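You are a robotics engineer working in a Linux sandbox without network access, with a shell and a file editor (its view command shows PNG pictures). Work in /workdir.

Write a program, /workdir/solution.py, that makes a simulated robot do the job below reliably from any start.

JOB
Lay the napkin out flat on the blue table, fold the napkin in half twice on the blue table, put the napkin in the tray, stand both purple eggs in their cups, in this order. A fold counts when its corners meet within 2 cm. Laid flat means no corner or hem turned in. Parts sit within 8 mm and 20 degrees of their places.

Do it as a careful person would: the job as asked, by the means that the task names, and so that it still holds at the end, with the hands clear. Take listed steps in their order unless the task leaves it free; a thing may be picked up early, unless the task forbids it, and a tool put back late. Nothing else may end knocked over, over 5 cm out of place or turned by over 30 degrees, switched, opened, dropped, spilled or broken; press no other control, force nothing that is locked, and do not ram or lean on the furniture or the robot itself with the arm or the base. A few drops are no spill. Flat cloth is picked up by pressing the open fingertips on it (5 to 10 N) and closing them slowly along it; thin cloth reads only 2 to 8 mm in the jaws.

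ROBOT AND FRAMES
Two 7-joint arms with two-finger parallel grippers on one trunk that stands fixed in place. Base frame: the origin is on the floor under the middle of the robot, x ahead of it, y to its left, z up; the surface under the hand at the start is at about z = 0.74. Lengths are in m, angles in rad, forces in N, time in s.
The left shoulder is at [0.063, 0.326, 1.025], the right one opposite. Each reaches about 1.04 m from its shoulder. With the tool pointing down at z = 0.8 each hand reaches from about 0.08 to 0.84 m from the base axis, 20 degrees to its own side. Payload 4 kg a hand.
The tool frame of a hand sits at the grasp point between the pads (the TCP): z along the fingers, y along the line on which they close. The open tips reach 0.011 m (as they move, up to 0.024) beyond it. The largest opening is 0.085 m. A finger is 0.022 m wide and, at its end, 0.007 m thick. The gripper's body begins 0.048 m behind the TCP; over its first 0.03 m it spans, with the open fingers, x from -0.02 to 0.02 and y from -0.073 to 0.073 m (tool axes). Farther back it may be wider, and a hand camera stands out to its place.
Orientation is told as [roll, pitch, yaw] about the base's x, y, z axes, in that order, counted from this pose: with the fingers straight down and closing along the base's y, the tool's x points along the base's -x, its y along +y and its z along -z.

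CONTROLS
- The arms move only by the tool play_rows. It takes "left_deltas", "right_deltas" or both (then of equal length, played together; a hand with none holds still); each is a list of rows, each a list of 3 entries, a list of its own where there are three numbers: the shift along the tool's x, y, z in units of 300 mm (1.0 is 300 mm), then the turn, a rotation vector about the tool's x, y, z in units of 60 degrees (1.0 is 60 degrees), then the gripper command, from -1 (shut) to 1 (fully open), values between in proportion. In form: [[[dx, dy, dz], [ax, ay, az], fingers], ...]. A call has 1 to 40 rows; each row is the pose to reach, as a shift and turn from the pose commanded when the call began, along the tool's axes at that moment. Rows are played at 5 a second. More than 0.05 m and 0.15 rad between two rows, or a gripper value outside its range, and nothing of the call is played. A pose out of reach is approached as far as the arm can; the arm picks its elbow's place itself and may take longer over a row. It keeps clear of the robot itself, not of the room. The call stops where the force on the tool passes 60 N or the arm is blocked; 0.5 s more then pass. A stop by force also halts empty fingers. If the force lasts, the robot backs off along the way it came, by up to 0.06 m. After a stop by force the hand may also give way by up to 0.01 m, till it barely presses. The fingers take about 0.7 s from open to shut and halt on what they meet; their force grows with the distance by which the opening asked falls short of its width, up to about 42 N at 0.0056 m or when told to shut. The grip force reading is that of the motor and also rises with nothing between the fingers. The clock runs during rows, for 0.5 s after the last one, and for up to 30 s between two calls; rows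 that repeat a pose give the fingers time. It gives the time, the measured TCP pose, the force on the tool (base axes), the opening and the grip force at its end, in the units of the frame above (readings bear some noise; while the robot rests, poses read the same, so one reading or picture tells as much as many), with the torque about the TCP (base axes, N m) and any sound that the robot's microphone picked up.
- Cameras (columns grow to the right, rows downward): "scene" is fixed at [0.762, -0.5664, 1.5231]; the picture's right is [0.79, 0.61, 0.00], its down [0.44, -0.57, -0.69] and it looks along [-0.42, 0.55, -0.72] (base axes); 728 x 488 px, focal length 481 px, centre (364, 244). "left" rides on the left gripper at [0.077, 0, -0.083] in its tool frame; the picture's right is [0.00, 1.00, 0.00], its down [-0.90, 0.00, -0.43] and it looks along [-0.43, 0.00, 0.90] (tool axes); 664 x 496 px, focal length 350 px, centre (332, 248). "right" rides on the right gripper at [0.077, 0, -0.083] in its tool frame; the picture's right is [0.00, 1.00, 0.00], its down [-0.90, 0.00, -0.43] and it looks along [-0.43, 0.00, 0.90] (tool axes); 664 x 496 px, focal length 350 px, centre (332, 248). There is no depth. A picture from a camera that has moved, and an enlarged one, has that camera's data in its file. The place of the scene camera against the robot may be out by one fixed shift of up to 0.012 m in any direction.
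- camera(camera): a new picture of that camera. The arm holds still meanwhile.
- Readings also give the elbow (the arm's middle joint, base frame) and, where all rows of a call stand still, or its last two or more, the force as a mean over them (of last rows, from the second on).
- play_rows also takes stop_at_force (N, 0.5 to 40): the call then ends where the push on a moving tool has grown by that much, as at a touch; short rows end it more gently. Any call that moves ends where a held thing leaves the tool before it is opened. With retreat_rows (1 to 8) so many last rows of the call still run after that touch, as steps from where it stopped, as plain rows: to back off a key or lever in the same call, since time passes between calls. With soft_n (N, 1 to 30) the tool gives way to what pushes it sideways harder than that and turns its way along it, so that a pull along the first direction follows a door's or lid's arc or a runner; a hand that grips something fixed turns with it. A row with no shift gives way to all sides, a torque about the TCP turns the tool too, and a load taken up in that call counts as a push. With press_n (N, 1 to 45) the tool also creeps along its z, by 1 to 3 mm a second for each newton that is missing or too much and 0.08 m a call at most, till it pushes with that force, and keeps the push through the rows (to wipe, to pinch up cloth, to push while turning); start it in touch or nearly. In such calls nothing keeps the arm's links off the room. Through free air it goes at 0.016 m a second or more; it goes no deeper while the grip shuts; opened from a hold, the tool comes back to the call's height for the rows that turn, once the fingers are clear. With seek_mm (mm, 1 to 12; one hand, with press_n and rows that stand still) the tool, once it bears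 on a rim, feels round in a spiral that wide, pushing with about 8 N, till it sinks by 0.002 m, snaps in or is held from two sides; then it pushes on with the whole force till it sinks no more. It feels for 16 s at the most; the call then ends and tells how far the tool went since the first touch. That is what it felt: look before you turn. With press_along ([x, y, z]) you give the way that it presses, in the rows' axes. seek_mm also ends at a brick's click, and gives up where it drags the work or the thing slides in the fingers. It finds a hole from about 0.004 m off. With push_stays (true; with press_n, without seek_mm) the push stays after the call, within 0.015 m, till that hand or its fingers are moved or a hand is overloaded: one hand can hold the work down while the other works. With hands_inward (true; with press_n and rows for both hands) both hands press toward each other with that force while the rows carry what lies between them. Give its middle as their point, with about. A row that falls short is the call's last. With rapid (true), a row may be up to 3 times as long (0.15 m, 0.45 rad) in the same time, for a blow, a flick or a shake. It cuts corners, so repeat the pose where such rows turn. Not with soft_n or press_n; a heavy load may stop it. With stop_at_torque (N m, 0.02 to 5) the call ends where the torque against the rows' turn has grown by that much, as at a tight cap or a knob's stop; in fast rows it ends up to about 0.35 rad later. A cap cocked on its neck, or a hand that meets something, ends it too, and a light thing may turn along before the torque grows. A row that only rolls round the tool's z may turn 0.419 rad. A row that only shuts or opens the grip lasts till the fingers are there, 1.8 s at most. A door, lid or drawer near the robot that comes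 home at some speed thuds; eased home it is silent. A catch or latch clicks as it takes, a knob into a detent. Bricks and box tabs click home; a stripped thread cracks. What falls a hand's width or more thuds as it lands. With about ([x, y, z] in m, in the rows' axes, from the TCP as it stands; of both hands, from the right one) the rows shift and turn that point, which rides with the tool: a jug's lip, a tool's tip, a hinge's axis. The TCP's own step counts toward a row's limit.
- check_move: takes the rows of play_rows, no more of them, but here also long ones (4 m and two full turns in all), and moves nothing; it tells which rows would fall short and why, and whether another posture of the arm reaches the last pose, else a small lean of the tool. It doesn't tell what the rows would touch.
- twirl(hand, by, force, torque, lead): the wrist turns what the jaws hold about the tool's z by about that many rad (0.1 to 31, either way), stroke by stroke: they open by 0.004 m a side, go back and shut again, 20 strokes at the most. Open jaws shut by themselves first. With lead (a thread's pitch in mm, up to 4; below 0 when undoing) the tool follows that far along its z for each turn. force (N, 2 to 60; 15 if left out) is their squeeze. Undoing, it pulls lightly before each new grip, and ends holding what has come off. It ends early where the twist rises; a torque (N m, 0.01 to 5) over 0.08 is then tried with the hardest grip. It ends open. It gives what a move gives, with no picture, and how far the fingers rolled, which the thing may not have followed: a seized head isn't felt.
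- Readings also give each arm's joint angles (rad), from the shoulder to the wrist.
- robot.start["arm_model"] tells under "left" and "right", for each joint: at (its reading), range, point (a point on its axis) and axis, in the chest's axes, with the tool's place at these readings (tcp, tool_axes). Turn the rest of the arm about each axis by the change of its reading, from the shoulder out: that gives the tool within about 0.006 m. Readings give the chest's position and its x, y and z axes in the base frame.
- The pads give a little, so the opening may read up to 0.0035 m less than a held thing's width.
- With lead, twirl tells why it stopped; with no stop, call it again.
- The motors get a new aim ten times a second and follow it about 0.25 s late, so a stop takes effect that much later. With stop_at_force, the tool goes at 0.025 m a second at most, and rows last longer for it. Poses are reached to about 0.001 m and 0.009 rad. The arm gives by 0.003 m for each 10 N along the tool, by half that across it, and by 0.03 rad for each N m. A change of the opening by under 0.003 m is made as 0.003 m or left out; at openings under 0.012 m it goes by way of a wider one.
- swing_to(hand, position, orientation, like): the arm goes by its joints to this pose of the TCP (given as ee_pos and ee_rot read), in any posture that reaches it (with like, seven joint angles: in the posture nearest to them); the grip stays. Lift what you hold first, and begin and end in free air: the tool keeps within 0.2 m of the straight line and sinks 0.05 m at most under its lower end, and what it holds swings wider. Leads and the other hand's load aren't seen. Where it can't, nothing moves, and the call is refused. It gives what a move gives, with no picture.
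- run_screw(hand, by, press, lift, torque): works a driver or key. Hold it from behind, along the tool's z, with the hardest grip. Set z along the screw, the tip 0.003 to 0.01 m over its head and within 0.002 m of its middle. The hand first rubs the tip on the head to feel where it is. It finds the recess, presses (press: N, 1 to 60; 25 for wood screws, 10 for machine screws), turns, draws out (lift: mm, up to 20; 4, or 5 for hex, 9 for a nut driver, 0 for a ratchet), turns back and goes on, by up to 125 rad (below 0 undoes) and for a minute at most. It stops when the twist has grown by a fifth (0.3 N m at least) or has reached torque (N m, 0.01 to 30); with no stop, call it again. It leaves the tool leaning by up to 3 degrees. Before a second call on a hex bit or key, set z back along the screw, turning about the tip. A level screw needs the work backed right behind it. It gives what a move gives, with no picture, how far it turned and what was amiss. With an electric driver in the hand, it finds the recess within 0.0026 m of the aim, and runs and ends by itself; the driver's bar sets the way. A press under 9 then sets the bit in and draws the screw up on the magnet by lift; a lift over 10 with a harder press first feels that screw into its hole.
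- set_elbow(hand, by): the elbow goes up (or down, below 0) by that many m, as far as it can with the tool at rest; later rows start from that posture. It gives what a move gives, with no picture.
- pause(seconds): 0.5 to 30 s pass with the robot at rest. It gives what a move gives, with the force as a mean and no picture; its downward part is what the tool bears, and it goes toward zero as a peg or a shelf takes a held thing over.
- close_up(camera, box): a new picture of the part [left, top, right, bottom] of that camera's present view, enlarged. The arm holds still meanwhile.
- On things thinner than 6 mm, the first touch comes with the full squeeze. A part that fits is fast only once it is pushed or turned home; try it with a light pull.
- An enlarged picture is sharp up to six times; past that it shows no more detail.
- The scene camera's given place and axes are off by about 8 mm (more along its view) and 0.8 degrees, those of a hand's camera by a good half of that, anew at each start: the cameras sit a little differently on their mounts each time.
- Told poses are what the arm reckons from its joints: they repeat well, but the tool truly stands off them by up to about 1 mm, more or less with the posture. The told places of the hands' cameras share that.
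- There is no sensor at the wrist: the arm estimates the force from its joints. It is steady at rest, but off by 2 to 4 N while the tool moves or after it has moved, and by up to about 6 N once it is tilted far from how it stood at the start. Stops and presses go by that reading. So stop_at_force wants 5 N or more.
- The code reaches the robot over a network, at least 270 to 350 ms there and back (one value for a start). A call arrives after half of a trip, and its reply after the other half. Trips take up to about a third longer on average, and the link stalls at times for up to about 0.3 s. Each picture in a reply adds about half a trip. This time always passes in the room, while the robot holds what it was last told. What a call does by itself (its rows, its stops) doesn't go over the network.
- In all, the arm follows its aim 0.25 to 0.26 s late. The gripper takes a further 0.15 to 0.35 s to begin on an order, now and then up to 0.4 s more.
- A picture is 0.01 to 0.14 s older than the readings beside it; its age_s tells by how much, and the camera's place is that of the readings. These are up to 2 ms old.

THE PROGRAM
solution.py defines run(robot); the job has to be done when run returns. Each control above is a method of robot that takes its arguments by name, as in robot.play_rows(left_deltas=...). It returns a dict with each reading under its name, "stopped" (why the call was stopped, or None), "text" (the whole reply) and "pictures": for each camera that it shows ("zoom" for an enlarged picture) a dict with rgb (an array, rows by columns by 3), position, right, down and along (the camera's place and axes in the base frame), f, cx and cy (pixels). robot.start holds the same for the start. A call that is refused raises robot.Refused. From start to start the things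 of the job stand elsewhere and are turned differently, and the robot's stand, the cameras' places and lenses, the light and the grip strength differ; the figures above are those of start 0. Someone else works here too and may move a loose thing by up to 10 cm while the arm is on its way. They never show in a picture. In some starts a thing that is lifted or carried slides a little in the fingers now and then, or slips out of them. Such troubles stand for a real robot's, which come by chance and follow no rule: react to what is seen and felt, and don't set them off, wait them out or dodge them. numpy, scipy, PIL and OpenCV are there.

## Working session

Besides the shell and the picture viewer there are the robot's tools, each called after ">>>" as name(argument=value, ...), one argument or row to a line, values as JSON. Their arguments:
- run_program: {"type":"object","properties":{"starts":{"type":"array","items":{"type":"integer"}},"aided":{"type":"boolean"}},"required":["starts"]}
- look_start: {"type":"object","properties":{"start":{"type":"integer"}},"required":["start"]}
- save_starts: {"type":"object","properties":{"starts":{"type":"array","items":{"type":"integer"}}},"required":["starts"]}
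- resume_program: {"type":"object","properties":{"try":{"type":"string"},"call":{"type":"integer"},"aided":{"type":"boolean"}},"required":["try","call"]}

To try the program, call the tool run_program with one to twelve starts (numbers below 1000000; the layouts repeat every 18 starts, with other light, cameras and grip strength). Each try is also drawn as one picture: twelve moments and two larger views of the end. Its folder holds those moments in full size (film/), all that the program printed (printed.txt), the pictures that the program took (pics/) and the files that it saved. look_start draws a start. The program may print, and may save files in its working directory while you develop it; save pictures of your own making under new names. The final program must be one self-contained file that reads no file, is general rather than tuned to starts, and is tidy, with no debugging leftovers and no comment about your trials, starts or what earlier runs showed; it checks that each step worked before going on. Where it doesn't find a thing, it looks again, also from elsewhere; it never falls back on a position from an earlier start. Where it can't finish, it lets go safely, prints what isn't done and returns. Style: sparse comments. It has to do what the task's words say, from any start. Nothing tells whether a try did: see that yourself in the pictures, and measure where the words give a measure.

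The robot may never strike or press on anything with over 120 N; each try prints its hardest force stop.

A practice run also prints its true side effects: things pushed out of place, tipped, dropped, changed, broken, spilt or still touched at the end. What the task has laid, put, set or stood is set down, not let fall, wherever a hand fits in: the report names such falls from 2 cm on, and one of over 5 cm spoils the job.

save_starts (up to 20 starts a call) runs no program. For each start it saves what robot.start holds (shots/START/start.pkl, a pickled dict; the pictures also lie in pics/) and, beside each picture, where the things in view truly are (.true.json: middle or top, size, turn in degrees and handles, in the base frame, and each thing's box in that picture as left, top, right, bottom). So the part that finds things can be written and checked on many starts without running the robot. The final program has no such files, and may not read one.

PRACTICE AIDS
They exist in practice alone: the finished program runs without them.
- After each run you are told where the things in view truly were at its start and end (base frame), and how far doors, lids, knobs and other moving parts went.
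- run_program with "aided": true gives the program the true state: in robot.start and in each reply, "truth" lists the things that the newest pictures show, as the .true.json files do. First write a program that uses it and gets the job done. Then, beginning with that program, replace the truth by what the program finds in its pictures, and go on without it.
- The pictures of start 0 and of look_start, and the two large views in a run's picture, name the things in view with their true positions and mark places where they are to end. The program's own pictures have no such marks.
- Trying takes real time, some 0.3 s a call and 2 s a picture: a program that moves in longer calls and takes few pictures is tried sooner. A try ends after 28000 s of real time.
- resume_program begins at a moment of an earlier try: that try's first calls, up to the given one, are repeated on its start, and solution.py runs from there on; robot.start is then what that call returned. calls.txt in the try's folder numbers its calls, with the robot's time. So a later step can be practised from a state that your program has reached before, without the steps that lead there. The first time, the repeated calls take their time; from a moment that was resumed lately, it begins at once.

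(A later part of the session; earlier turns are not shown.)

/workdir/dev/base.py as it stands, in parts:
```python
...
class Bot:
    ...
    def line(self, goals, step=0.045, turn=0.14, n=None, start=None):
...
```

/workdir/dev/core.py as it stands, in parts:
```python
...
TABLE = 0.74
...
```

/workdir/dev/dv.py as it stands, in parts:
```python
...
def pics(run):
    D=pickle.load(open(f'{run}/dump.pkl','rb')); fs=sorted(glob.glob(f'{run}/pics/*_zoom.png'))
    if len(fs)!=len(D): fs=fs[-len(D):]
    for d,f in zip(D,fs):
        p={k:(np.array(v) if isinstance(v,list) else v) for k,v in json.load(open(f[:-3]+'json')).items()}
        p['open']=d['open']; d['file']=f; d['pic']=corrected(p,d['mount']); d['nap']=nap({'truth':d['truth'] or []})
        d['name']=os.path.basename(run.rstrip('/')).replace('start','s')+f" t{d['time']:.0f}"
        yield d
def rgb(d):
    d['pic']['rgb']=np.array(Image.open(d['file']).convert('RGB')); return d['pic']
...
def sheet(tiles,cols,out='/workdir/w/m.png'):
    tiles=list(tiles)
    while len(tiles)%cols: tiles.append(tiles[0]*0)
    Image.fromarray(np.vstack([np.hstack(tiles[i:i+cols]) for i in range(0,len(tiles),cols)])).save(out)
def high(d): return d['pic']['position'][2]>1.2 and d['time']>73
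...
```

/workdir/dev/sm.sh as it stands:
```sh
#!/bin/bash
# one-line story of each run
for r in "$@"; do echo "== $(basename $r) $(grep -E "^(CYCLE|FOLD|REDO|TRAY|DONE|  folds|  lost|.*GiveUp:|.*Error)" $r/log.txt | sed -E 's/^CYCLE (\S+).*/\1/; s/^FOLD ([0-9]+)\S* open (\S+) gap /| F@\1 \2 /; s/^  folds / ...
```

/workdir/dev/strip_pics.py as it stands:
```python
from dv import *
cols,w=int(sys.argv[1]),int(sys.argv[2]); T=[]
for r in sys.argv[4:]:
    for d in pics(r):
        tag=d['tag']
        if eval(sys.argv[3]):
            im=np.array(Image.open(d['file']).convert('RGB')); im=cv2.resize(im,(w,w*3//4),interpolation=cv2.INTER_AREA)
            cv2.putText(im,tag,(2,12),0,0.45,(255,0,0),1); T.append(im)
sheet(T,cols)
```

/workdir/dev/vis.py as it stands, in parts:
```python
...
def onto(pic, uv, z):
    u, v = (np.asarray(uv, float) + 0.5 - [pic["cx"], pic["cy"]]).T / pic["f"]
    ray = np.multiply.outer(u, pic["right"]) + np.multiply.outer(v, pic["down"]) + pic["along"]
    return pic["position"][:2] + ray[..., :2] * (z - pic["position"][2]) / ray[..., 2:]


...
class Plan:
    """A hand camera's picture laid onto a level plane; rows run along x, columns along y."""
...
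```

```bash
cd /workdir/dev; ls ../runs | sed 's/_start.*//' | uniq -c | tail -24 | tr '\n' ' '; echo; for n in 057 063 064 065 066 067 068 069; do echo "#### $n"; ./sm.sh ../runs/${n}_start* 2>/dev/null | cut -c1-260; done
```

```text
     12 053       1 054       1 055       1 056      12 057       1 058       1 059       1 060       1 061       1 062       1 063       1 064       1 065       1 066      12 067      12 068      12 069      12 070      12 071      12 072       1 073       1 074       1 075      12 076 
#### 057
== 057_start18 w1 | F@188 0.51 [5,6] v1 [174,179,182,177] [2,7] | F@230 0.27 12 v2 [179,181,182,187] [8] | F@265 0.27 14 v2 [180,179,185,187] [12] | TRAY@299 gap 37 0.28 t [-1,8] seen [0,11] | TRAY@314 gap 37 0.28 t [-1,8] seen [-0,10] | TRAY@327 gap 37 0.28 t
== 057_start19 w1  lost [0,0.0024] w1 w1 w-1 w1 w-1 | F@361 0.48 [7,35] v1 [178,160,175,182] [3,False] | REDO w1 w-1 w1 | F@584 0.5 [7,19] v1 [175,175,182,176] [4,False] | REDO <run_path>.GiveUp: time 
== 057_start20 w1 | F@192 0.51 [6,6] v1 [179,180,180,175] [2,6] | F@234 0.27 10 v2 [177,180,181,186] [7] | TRAY@271 gap 40 0.28 t [-10,20] seen [-13,19] | TRAY@284 gap 40 0.28 t [-10,20] seen [-12,19] | TRAY@297 gap 44 0.28 t [-8,18] seen [-13,18] | TRAY@310 g
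== 057_start21 w1 w-1 | F@220 0.51 [3,6] v1 [177,179,181,179] [2,5] | F@249 0.5 [2,15] v1 [169,181,181,180] [2,False] | REDO  lost [0.0043] w-1 w1 w-1 w1 w-1 w1 w-1 w1T <run_path>.GiveUp: time 
== 057_start22 w1 w-1 | F@227 0.51 [5,7] v1 [180,180,179,179] [3,2] | F@270 0.27 17 v2 [181,181,178,182] [7]  lost [0] | F@296 0.27 16 v2 [180,181,178,182] [7] | F@325 0.26 16 v2 [182,180,181,181] [8] | F@355 0.27 18 v2 [180,180,183,180] [12] <run_path>.GiveUp
== 057_start23 w1  lost [0.0021,0] | F@170 0.47 [42,259] v1 [159,241,118,325] [False,False] | REDO  lost [0] w1 w-1 w-1T w1 w-1T | F@611 0.51 [3,14] v1 [177,180,181,178] [6,4] | F@655 0.26 14 v2 [179,183,180,186] [17] | TRAY@683 gap 11 0.26 t [-7,2] seen [-9,0
== 057_start24 w1 w1 w-1T w-1 w1T | F@439 0.52 [22,34] v1 [176,186,190,175] [19,False] | REDO w1 w-1 w1T | F@684 0.52 [19,36] v1 [176,179,186,183] [False,14] | REDO <run_path>.GiveUp: time 
== 057_start25 w1 | F@196 0.51 [2,5] v1 [178,179,178,174] [3,3] | F@240 0.26 13 v2 [181,182,176,180] [4] | F@281 0.26 14 v2 [178,180,175,184] [7] | TRAY@305 gap 27 0.26 t [6,16] seen [6,18] | TRAY@320 gap 28 0.26 t [6,16] seen [6,19] | TRAY@333 gap 28 0.26 t [
== 057_start26 w1 w1  lost [0.0021,0] | F@220 0.48 [39,264] v1 [162,268,118,371] [False,False] | REDO w1 w-1 | F@540 0.5 [15,15] v1 [170,179,183,180] [17,14] | F@568 0.48 [16,19] v1 [160,177,178,180] [False,False] | REDO w-1 <run_path>.GiveUp: time 
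== 057_start27 w1 | F@201 0.51 [4,7] v1 [178,180,180,178] [1,4] | F@244 0.27 9 v2 [182,181,180,181] [9] | TRAY@283 gap 30 0.27 t [-16,8] seen [-15,10] | TRAY@296 gap 30 0.27 t [-16,8] seen [-14,10] | TRAY@310 gap 30 0.27 t [-16,8] seen [-15,10] | TRAY@323 gap 
== 057_start28 w1 | F@194 0.51 [5,7] v1 [179,180,180,178] [0,3] | F@235 0.27 15 v2 [182,180,182,185] [9] | F@267 0.27 16 v2 [181,179,184,186] [13] | TRAY@300 gap 31 0.27 t [-24,11] seen [-24,12] | TRAY@316 gap 37 0.27 t [-4,2] seen [-4,4] | TRAY@329 gap 37 0.2
== 057_start29 w1 w-1 | F@226 0.51 [6,15] v1 [178,180,180,179] [1,4] | F@268 0.27 13 v2 [180,181,181,179] [9] | F@302 0.27 15 v2 [178,178,185,180] [13] | F@331 0.27 16 v2 [175,179,187,180] [False] w-1  lost [0.0032,0] w-1 w-1 w-1 w1 w-1T | F@654 0.49 [9,18] v1
#### 063
== 063_start24 | F@442 0.51 [6,12] v1 [177,180,181,178] [4,2] 
#### 064
== 064_start24 | F@456 0.5 [5,7] v1 [175,174,181,178] [5,2] 
#### 065
== 065_start18 | TRAY@276 gap 12 0.26 t [-2,1] seen [1,1] v2 [171,167,172,176] [1] 
#### 066
== 066_start27 | TRAY@306 gap 12 0.25 t [3,0] seen [1,1] v2 [160,160,175,174] [5] 
#### 067
== 067_start30 w1 | F@229 0.51 [2,9] v1 [179,179,178,178] [1,4] | REDO w-1 w1 w-1 w1 w1 w-1T | F@616 0.52 [14,18] v1 [178,178,183,177] [9,9] | F@636 0.5 [19,20] v1 [170,177,181,180] [12,False] | REDO <run_path>.GiveUp: time 
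== 067_start31 w-1 w1 w-1T  lost [0.0019,0] | F@306 0.27 316 v1 [164,114,153,126] [False,False] | REDO w1 w-1 | F@504 0.5 [8,19] v1 [175,176,180,176] [3,3] | F@546 0.27 21 v2 [182,179,181,188] [10] | TRAY@588 gap 22 0.25 t [3,2] seen [5,1] v2 [173,169,175,175]
== 067_start32 w1 w-1 | F@237 0.9 [306,324] | REDO w-1 | F@408 0.5 [9,18] v1 [176,175,184,177] [4,8] | F@428 0.49 [9,18] v1 [168,179,183,177] [5,7] | F@471 0.27 51 v2 [192,181,189,179] [False] | REDO w1 w-1 w-1 <run_path>.GiveUp: time 
== 067_start33 w1 w-1 w1T | F@308 0.49 [22,33] v1 [179,176,180,173] [3,5] | F@328 0.48 [29,33] v1 [171,179,176,173] [5,False] | REDO w-1 w1 w-1 w1 w-1 w1 w-1 <run_path>.GiveUp: time 
== 067_start34 w1 | F@210 0.51 [12,18] v1 [179,176,184,177] [2,13] | REDO w1 | F@417 0.51 [12,37] v1 [177,177,181,178] [False,11] | REDO | F@584 0.51 [3,5] v1 [178,178,180,175] [2,8] | F@626 0.26 10 v2 [179,181,180,178] [6] | TRAY@692 gap 13 0.26 t [8,-3] seen
== 067_start35 w1 w-1 w1  lost [0,0.0019] | F@291 0.26 305 v2 [242,181,346,140] [False] | REDO w1 w-1 w1 | F@585 0.28 348 v1 [171,113,180,100] [False,False] | REDO w1 <run_path>.GiveUp: time 
== 067_start36 w1 | F@169 0.51 [8,10] v1 [176,177,184,179] [2,10] | REDO w1 w-1 w1 w-1 w-1 w-1 w-1 w1 w-1 | F@526 0.87 [311,314] | REDO w1 w-1 <run_path>.GiveUp: time 
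== 067_start37 w1 | F@203 0.5 [6,6] v1 [175,174,182,179] [3,6] | REDO | F@388 0.49 [5,64] v1 [176,181,183,167] [9,8] | F@408 0.48 [6,61] v1 [174,182,178,167] [8,False] | REDO w1 w1 w-1 w1 <run_path>.GiveUp: time 
== 067_start38 w1 | F@219 0.51 [5,9] v1 [178,177,181,179] [3,6] | REDO w1 w-1 w1 w1  lost [0.0031,0] w1 w1 w-1 w-1 w1 | F@567 0.73 [234,259] | REDO w-1 <run_path>.GiveUp: time 
== 067_start39 w1 w-1 | F@247 0.5 [4,5] v1 [179,179,179,175] [2,2] | REDO w1 <run_path>.GiveUp: the napkin was not found 
== 067_start40 w1 w-1 | F@246 0.51 [5,6] v1 [179,179,180,178] [1,3] | REDO w1  lost [0.002,0] | F@454 0.3 311 v2 [210,166,448,307] [False] | REDO w-1 w1 w1 w-1 | F@721 0.49 [12,78] v1 [177,183,176,171] [6,False] | REDO | F@875 0.51 [5,6] v1 [178,177,183,177] [
== 067_start41 w1 w-1 | F@273 0.51 [9,20] v1 [177,179,183,177] [1,6] | F@316 0.26 21 v2 [178,179,184,180] [10] | TRAY@359 gap 14 0.25 t [0,-1] seen [2,1] v2 [162,165,182,174] [15] NameError: name 'find_eggs' is not defined. Did you mean: 'find_rims'? 
#### 068
== 068_start30 w1 | F@143 0.5 [9,21] v1 [177,177,181,171] [6,3] | REDO w-1 w1 w-1 | F@325 0.35 279 v2 [161,232,214,370] [False] | REDO w1 w1 w1 w-1 w1 <run_path>.GiveUp: time 
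== 068_start31 w-1 w1 w-1 | F@213 0.52 [17,33] v1 [177,173,183,191] [19,2] | REDO w-1 w1 w-1 | F@522 0.51 [7,42] v1 [177,173,180,186] [14,2] 
== 068_start32 w1 w-1 | F@180 0.51 [5,9] v1 [178,180,182,179] [3,5] | REDO | F@317 0.51 [9,24] v1 [177,180,182,179] [5,4] | REDO w1 w-1 w1 w1 w-1 <run_path>.GiveUp: time 
== 068_start33 w1 w-1 | F@186 0.5 [8,11] v1 [177,166,183,183] [10,False] | REDO w1 w-1 w-1 w1 | F@524 0.49 [4,25] v1 [176,182,182,164] [7,6] 
== 068_start34 w1 w-1T | F@218 0.51 [6,16] v1 [178,179,181,179] [5,3] | REDO w1 | F@403 0.51 [5,12] v1 [177,180,181,178] [2,4] | REDO w1 | F@588 0.33 359 v1 [180,95,185,129] [False,False] 
== 068_start35 w1 w-1 w1 | F@220 0.5 [2,2] v1 [179,164,180,185] [3,1] | REDO w-1 w-1 w1 w1 w-1 w1 <run_path>.GiveUp: time 
== 068_start36 w1 | F@152 0.51 [7,7] v1 [177,179,182,179] [2,6] | REDO w-1 w1 w-1 | F@415 0.51 [10,22] v1 [179,178,182,176] [10,18] | REDO w1 w-1 | F@659 0.52 [19,24] v1 [178,189,182,181] [7,11] 
== 068_start37 w1 w-1T | F@220 0.48 [12,25] v1 [176,156,182,182] [9,15] | REDO w1 w-1 w1 | F@401 0.46 [26,56] v2 [159,368,175,360] [False] | REDO w1 w-1 <run_path>.GiveUp: time 
== 068_start38 w1 | F@140 0.52 [7,8] v1 [177,179,184,179] [3,7] | REDO w1  lost [0,0.002] w1 w1 | F@283 0.27 283 v2 [112,555,232,338] [False] | REDO w1 w1 w-1 w1 w-1T | F@606 0.51 [8,19] v1 [178,178,181,180] [3,4] 
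== 068_start39 w1 w-1 | F@202 0.48 [4,7] v1 [180,165,180,171] [1,5] | REDO w1 w-1 w1 w-1T w-1 <run_path>.GiveUp: time 
== 068_start40 w1 w-1 w1T | F@219 0.51 [2,9] v1 [178,178,180,179] [3,4] | REDO w1  lost [0,0.002] w-1 w1 w1 w-1 | F@540 0.51 [16,26] v1 [177,176,185,179] [15,14] 
== 068_start41 w1 | F@149 0.51 [2,8] v1 [178,178,182,177] [2,6] | REDO w-1 w1 w-1 | F@419 0.5 [41,45] v1 [177,187,195,164] [False,18] | REDO w-1 w-1 <run_path>.GiveUp: time 
#### 069
== 069_start30 w1 w-1 | F@243 0.51 [7,14] v1 [180,180,179,178] [3,2] | F@283 0.26 13 v2 [181,187,182,180] [3] 
== 069_start31 w-1 w1 w-1 w1 | F@258 0.53 [18,38] v1 [179,191,184,173] [10,False] | F@300 0.27 30 v2 [177,196,188,186] [False] 
== 069_start32 w1 w-1 w1T | F@261 0.51 [6,31] v1 [178,178,181,182] [15,3] | F@287 0.48 [6,24] v1 [177,182,171,178] [False,2] 
== 069_start33 w1 w-1 w1T | F@218 0.97 [340,341] 
== 069_start34 w1 | F@155 0.5 [8,14] v1 [179,177,176,176] [7,2] | F@200 0.26 6 v2 [182,180,179,179] [9] 
== 069_start35 w1 w-1 w1 w-1T | F@297 0.54 [23,30] v1 [180,192,179,188] [5,15] | F@336 0.28 74 v2 [204,193,167,195] [False] 
== 069_start36 w1 w1 | F@250 0.5 [10,12] v1 [179,175,179,179] [3,5] | F@290 0.26 12 v2 [176,181,184,181] [6] 
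== 069_start37 w1 w-1 w1T | F@238 0.52 [26,113] v1 [178,195,180,177] [False,False]  lost [0] | F@262 0.52 [21,112] v1 [180,193,180,180] [False,False] 
== 069_start38 w1 | F@152 0.51 [13,35] v1 [180,183,178,175] [2,8] | F@193 0.27 60 v2 [185,202,191,178] [46] 
== 069_start39 w1 w-1 | F@219 0.5 [6,12] v1 [180,178,177,178] [6,4] | F@258 0.26 13 v2 [179,185,184,181] [8] 
== 069_start40 w1 w-1 w-1T | F@274 0.51 [10,13] v1 [178,180,179,178] [9,1] | F@296 0.51 [11,13] v1 [177,179,175,178] [5,2] 
== 069_start41 w1 w-1T | F@224 0.54 [28,32] v1 [179,191,180,193] [14,False] | F@264 0.29 169 v2 [184,188,211,199] [False] 
```

```bash
cd /workdir/dev; for r in ../runs/076_start*; do echo "== $(basename $r)"; grep -B3 -m1 "^VARIANT" $r/log.txt | grep -E "overview|square" | tail -2 | cut -c1-130; done; python strip_pics.py 4 440 "tag=='pressed'" ../runs/076_start{19,21,22,25,29,18}; cat t27.py
```

```text
== 076_start18
overview 176.0 0.98 top 0.748 [352, 343, 356, 358] z [1, 1, 1, 1] area 0.998  c2k0:0.95(0,0) c1k1:0.94(1,1) c3k1:0.92(2,0) c0k2:0.
  square 0.9983 0.3502 [0, 2, 2, 4] 0.0027
== 076_start19
overview 170.5 0.99 top 0.749 [352, 353, 355, 352] z [1, 1, 9, 3] area 1.010  c3k1:0.97(1,-2) c2k0:0.97(2,2) c1k1:0.96(0,1) c0k2:0
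  square 1.0097 0.3533 [1, 2, 1, 1] 0.0024
== 076_start20
overview 153.3 0.97 top 0.755 [356, 354, 341, 352] z [1, 1, 4, 1] area 0.998  c2k0:0.96(5,1) c1k1:0.96(1,3) c3k1:0.95(2,-1) c0k2:0
  square 0.9975 0.3412 [1, 4, 1, 3] 0.0037
== 076_start21
overview 121.9 0.98 top 0.745 [352, 349, 355, 355] z [1, 1, 2, 4] area 1.002  c1k1:0.94(-1,-1) c2k0:0.94(-1,-2) c3k1:0.92(2,-3) c0
  square 1.0018 0.3504 [2, 1, 1, 0] 0.0018
== 076_start22
overview 278.2 0.98 top 0.753 [350, 351, 347, 347] z [3, 8, 13, 11] area 0.999  c1k1:0.94(3,4) c2k0:0.92(-3,3) c3k1:0.86(-3,-3) c0
  square 0.9989 0.3489 [2, 1, 0, 2] 0.0022
== 076_start23
overview 193.4 1.0 top 0.749 [354, 356, 352, 348] z [2, 7, 8, 1] area 1.007  c1k1:0.95(0,2) c0k2:0.95(0,-1) c3k1:0.94(-2,-1) c2k0:
  square 1.007 0.3503 [5, 1, 0, 1] 0.005
== 076_start24
overview 214.0 0.98 top 0.751 [343, 355, 352, 351] z [2, 9, 11, 1] area 1.009  c1k1:0.97(2,1) c0k2:0.94(2,-1) c2k0:0.92(-1,0) c3k1
  square 1.009 0.3532 [5, 5, 2, 1] 0.0041
== 076_start25
overview 107.8 0.97 top 0.746 [352, 348, 353, 353] z [1, 2, 2, 1] area 0.991  c1k1:0.95(-1,-1) c0k2:0.93(-2,-2) c2k0:0.92(-2,0) c3
  square 0.9906 0.3483 [2, 3, 0, 1] 0.0027
== 076_start26
overview 137.7 0.99 top 0.751 [353, 352, 345, 355] z [6, 3, 11, 2] area 1.001 CUT c3k1:0.95(0,0) c1k1:0.93(-2,3) c2k0:0.92(4,3)
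  square 1.0012 0.3486 [2, 1, 1, 3] 0.0019
== 076_start28
overview 175.9 0.98 top 0.752 [354, 355, 354, 350] z [1, 2, 10, 1] area 1.017  c0k2:0.94(4,-1) c1k1:0.94(2,3) c3k1:0.93(0,-1) c2k0
  square 1.0171 0.3529 [2, 0, 2, 1] 0.0027
== 076_start29
overview 380.4 1.0 top 0.749 [353, 354, 353, 353] z [1, 1, 7, 9] area 1.016 CUT c2k0:0.98(3,0) c3k1:0.94(4,-3) c0k2:0.90(-1,-3)
  square 1.0158 0.3544 [3, 2, 1, 1] 0.0018
== 076_start31
overview 177.7 0.97 top 0.746 [352, 350, 352, 350] z [1, 1, 1, 1] area 1.001  c2k0:0.93(1,2) c1k1:0.92(-1,2) c3k1:0.92(3,1) c0k2:0
  square 1.0013 0.3502 [4, 5, 0, 1] 0.0035
from dv import *
T=[]
for r in sys.argv[1:]:
    ds=[d for d in pics(r) if d['tag']=='folded']
    a=ds[0]; b=next((d for d in ds[1:3] if d['time']-a['time']>10),a)
    for d in (a,b):
        c=np.array(d['nap']['centre'][:2]); T.append(tile(d,0.42,420,c)[95:335])
        cv2.putText(T[-1],d['name'],(2,11),0,0.4,(255,255,255),1)
sheet(T,4)
```

```bash
cd /workdir/dev; cat dv.py | head -50; python strip_pics.py 4 440 "tag in ('carried','folded','swept')" ../runs/076_start25 ../runs/076_start22 ../runs/076_start24
```

```text
import pickle, json, glob, os, sys
from PIL import Image
_d=os.path.dirname(os.path.abspath(__file__))
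exec(open(_d+'/core.py').read()); exec(open(_d+'/vis.py').read())
def pics(run):
    D=pickle.load(open(f'{run}/dump.pkl','rb')); fs=sorted(glob.glob(f'{run}/pics/*_zoom.png'))
    if len(fs)!=len(D): fs=fs[-len(D):]
    for d,f in zip(D,fs):
        p={k:(np.array(v) if isinstance(v,list) else v) for k,v in json.load(open(f[:-3]+'json')).items()}
        p['open']=d['open']; d['file']=f; d['pic']=corrected(p,d['mount']); d['nap']=nap({'truth':d['truth'] or []})
        d['name']=os.path.basename(run.rstrip('/')).replace('start','s')+f" t{d['time']:.0f}"
        yield d
def rgb(d):
    d['pic']['rgb']=np.array(Image.open(d['file']).convert('RGB')); return d['pic']
def tile(d,span,px,centre=None,marks=True):
    pic=rgb(d); T=d['nap']
    c=np.array(centre if centre is not None else T['centre'][:2] if T else onto(pic,[332,248],TABLE))
    pl=Plan(pic,c-span/2,c+span/2+span/px,0.741,span/px); im=np.ascontiguousarray(pl.rgb[:px,:px][::-1,::-1].clip(0,255).astype('u1'))
    if T and marks:
        for j,q in enumerate(T['own_corners']):
            rc=(np.array(q[:2])-pl.lo)/pl.res; P=(int(px-1-rc[1]),int(px-1-rc[0]))
            cv2.circle(im,P,2,(255,0,0),-1); cv2.putText(im,f"{j}",(P[0]+3,P[1]),0,0.4,(255,0,0),1)
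    cv2.putText(im,d['name']+(f" {T['lies_open']}" if T else '')+' '+d['tag'],(2,11),0,0.4,(255,255,255),1)
    return im
def sheet(tiles,cols,out='/workdir/w/m.png'):
    tiles=list(tiles)
    while len(tiles)%cols: tiles.append(tiles[0]*0)
    Image.fromarray(np.vstack([np.hstack(tiles[i:i+cols]) for i in range(0,len(tiles),cols)])).save(out)
def high(d): return d['pic']['position'][2]>1.2 and d['time']>73
if __name__=='__main__':
    cols,span,px=int(sys.argv[1]),float(sys.argv[2]),int(sys.argv[3]); cond=sys.argv[4]
    sheet([tile(d,span,px) for r in sys.argv[5:] for d in pics(r) if eval(cond,globals(),dict(d=d,t=d['time'],tag=d['tag']))][:60],cols)
```

View /workdir/w/m.png

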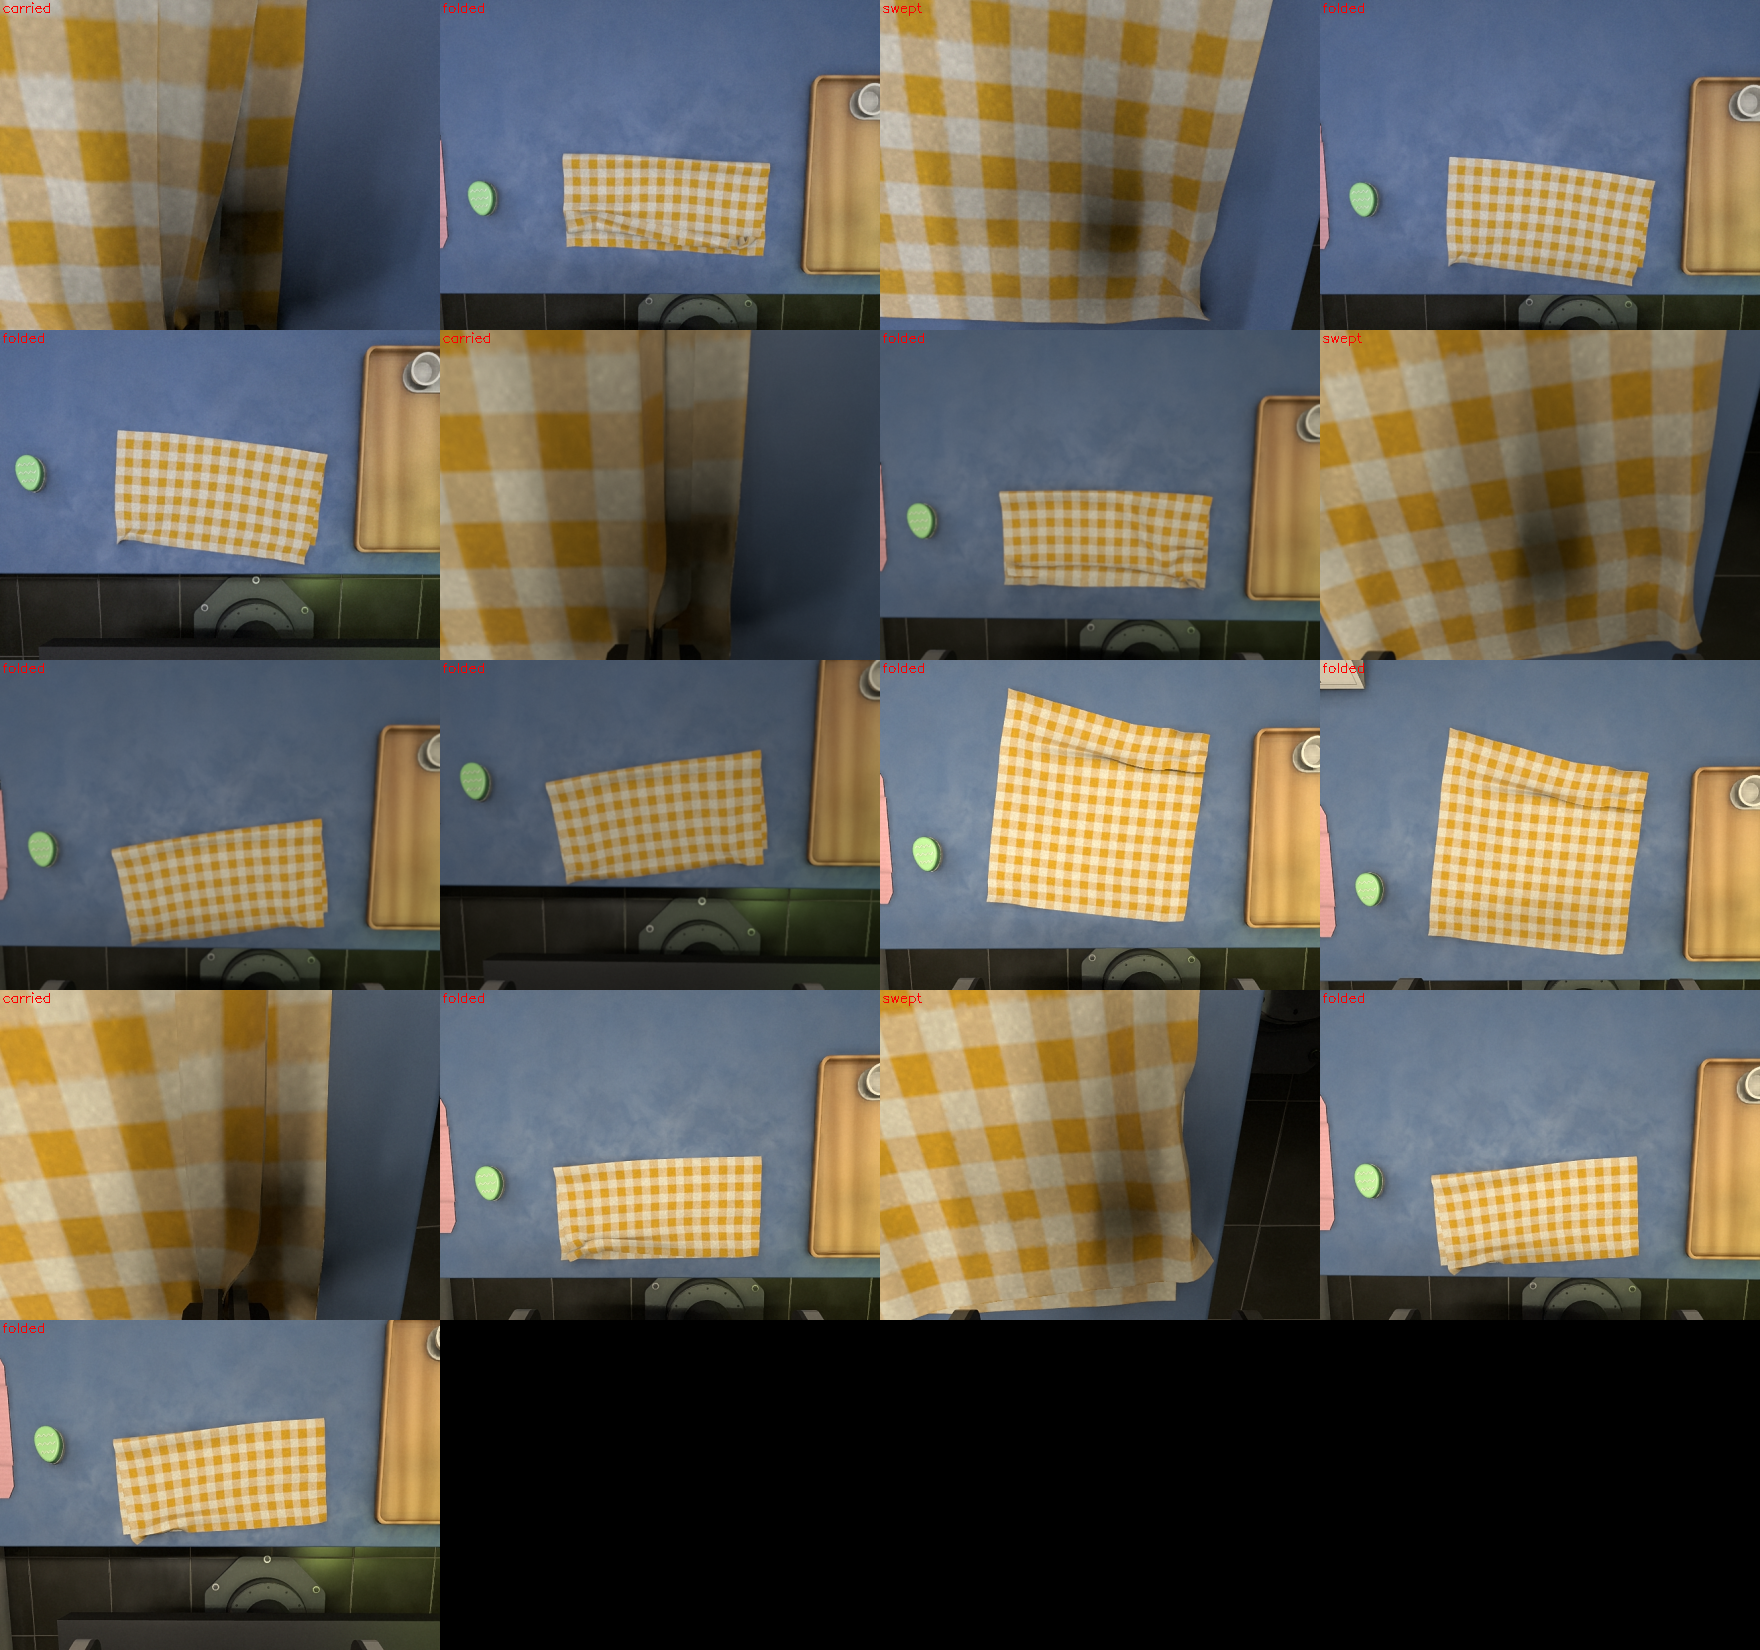

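```bash
cd /workdir/dev; ls ../runs/076_start20/film | head -20; grep -h VAR ../runs/069_start3*/log.txt | sort | uniq -c; cat mk.py | head -60; python - <<'E'
from PIL import Image
import glob
fs=sorted(glob.glob('/workdir/runs/076_start20/film/*.png'))
ims=[Image.open(fs[i]).convert('RGB') for i in (2,len(fs)-1)]
w=sum(i.width for i in ims); h=max(i.height for i in ims)
o=Image.new('RGB',(w,h)); x=0
for i in ims: o.paste(i,(x,0)); x+=i.width
o.thumbnail((1500,900)); o.save('/workdir/w/m.png')
E
```

```text
00_0s.png
01_25s.png
02_46s.png
03_63s.png
04_82s.png
05_100s.png
06_118s.png
07_146s.png
08_162s.png
09_196s.png
10_221s.png
11_267s.png
      4 VARIANT {'limit': 250, 'lead': 0, 'within': 0.06}
      3 VARIANT {'limit': 250, 'lead': 0, 'within': 0.075}
      2 VARIANT {'limit': 250, 'lead': 0, 'within': 0.09}
      5 VARIANT {'limit': 250, 'lead': 0.0}
      5 VARIANT {'limit': 250, 'lead': 0.5}
"""kinematic mock: mk.py sid 'code using J, A'"""
import pickle, json, sys, os, runpy, numpy as np, math
from scipy.spatial.transform import Rotation as Rot
F=np.diag([-1.,1,-1])
class Robot:
    class Refused(Exception): pass
    def __init__(s,n):
        s.start=pickle.load(open(f'/workdir/shots/{n}/start.pkl','rb')); s.r=dict(s.start,stopped=None,text='')
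    def play_rows(s,rapid=False,**k):
        for h in ('left','right'):
            rows=k.get(h+'_deltas')
            if not rows: continue
            assert len(rows)<=40
            R=Rot.from_euler('xyz',s.r[h+'_ee_rot']).as_matrix()@F; p=np.array(s.r[h+'_ee_pos']); q0,Q0=p,R; n=len(rows)
            for d,a,g in rows:
                q=p+R@np.array(d)*0.3; Q=R@Rot.from_rotvec(np.array(a)*math.pi/3).as_matrix()
                assert np.linalg.norm(q-q0)<0.05*(1+2*rapid) and Rot.from_matrix(Q0.T@Q).magnitude()<0.15*(1+2*rapid)
                q0,Q0=q,Q
            s.r[h+'_ee_pos']=q.tolist(); s.r[h+'_ee_rot']=Rot.from_matrix(Q@F).as_euler('xyz').tolist(); s.r[h+'_gripper_width']=max(0.003,(g+1)/2*0.085)
        s.r['time']+=n*0.2+0.9
        print(round(s.r['time'],1),n,*[np.round(s.r[h+'_ee_pos']+s.r[h+'_ee_rot']+[s.r[h+'_gripper_width']],3).tolist() for h in ('left','right') if h+'_deltas' in k],*[x for x in k if 'deltas' not in x])
        return dict(s.r)
    def swing_to(s,hand,position,orientation,like=None):
        s.r[hand+'_ee_pos']=position; s.r[hand+'_ee_rot']=orientation; return dict(s.r)
    def close_up(s,camera,box): return dict(pictures={'zoom':s.start['pictures'][camera]})
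os.chdir('/tmp'); open('log.txt','w')
G=runpy.run_path('/workdir/solution.py'); G=G['run'].__globals__
sid=int(sys.argv[1]); G['J']=J=G['Job'](Robot(sid)); G['A']=J.arms; G['quick'](J,sid); J.arms.seen={}
exec(sys.argv[2],G)
```

View /workdir/w/m.png

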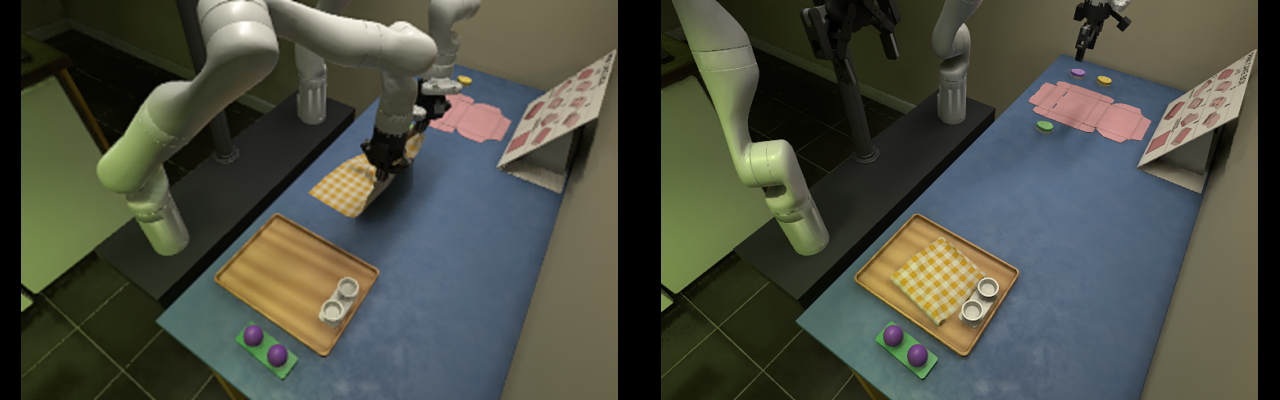

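```bash
cd /workdir/dev; cat > t30.py <<'E'
from dv import *
T=[]
for r in sys.argv[1:]:
    ds=[d for d in pics(r) if d['tag']=='folded']
    d=ds[0]; pic=rgb(d)
    pl=Plan(pic,(0.05,-0.1),(0.55,0.6),TABLE)
    im=np.ascontiguousarray((pl.rgb*1.3*(0.4+0.6*pl.seen[...,None]))[::-1,::-1].clip(0,255).astype('u1'))
    for x in (0.1,0.15,0.2,0.25,0.3,0.35):
        r_=int(499-(x-0.05)*1000); cv2.line(im,(0,r_),(40,r_),(255,0,0),1); cv2.putText(im,str(x),(42,r_),0,0.4,(255,0,0),1)
    T.append(im[:500,:700])
sheet(T,2)
E
python t30.py ../runs/076_start20 ../runs/076_start18 ../runs/076_start28 ../runs/076_start21
```

```text
(no output)
```

View /workdir/w/m.png

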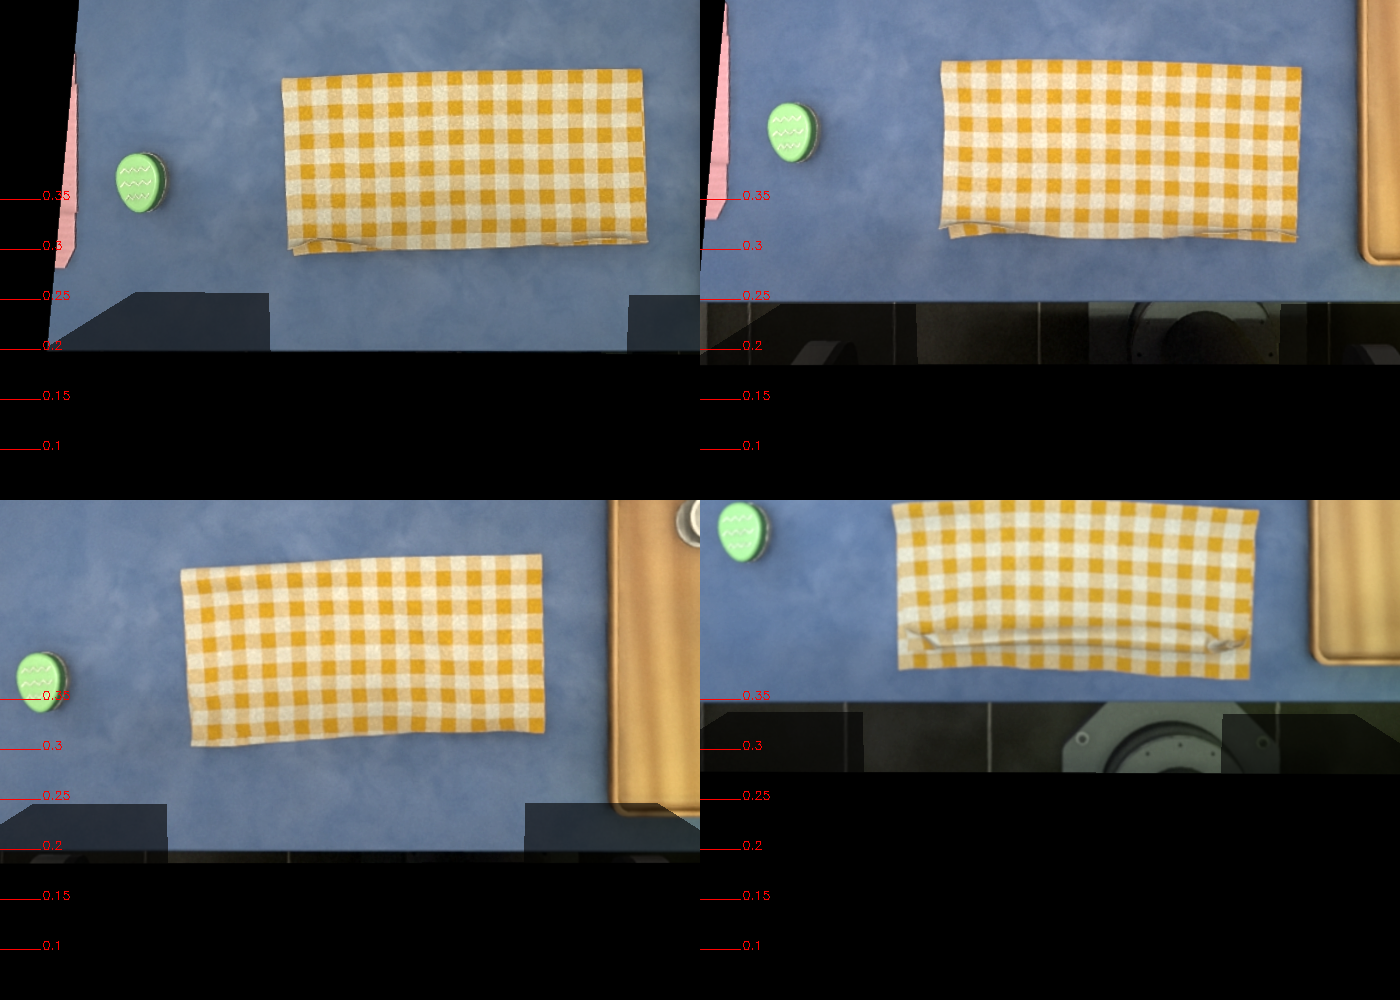

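```bash
cd /workdir/dev; cat > t31.py <<'E'
from dv import *
T=[]
for r in sys.argv[1:]:
    ds=[d for d in pics(r) if high(d) or d['pic']['position'][2]>1.2]
    d=min(ds,key=lambda d:onto(d['pic'],[332,490],TABLE)[0]); pic=rgb(d); print(d['name'],pic['position'])
    pl=Plan(pic,(0.05,-0.1),(0.45,0.6),TABLE)
    im=np.ascontiguousarray((255*(pl.rgb/255)**0.5)[::-1,::-1].clip(0,255).astype('u1'))
    for x in (0.1,0.15,0.2,0.25,0.3,0.35):
        r_=int(399-(x-0.05)*1000); cv2.line(im,(0,r_),(40,r_),(255,0,0),1); cv2.putText(im,str(x),(42,r_),0,0.4,(255,0,0),1)
    T.append(im[:400,:700])
sheet(T,2)
E
python t31.py ../runs/076_start20 ../runs/076_start18 ../runs/076_start28 ../runs/076_start22
```

```text
076_s20 t216 [ 0.36208463 -0.2223761   1.37954154]
076_s18 t55 [0.35742227 0.04830714 1.39766485]
076_s28 t277 [ 0.35600234 -0.12081748  1.37192546]
076_s22 t335 [0.329026   0.14259462 1.39269902]
```

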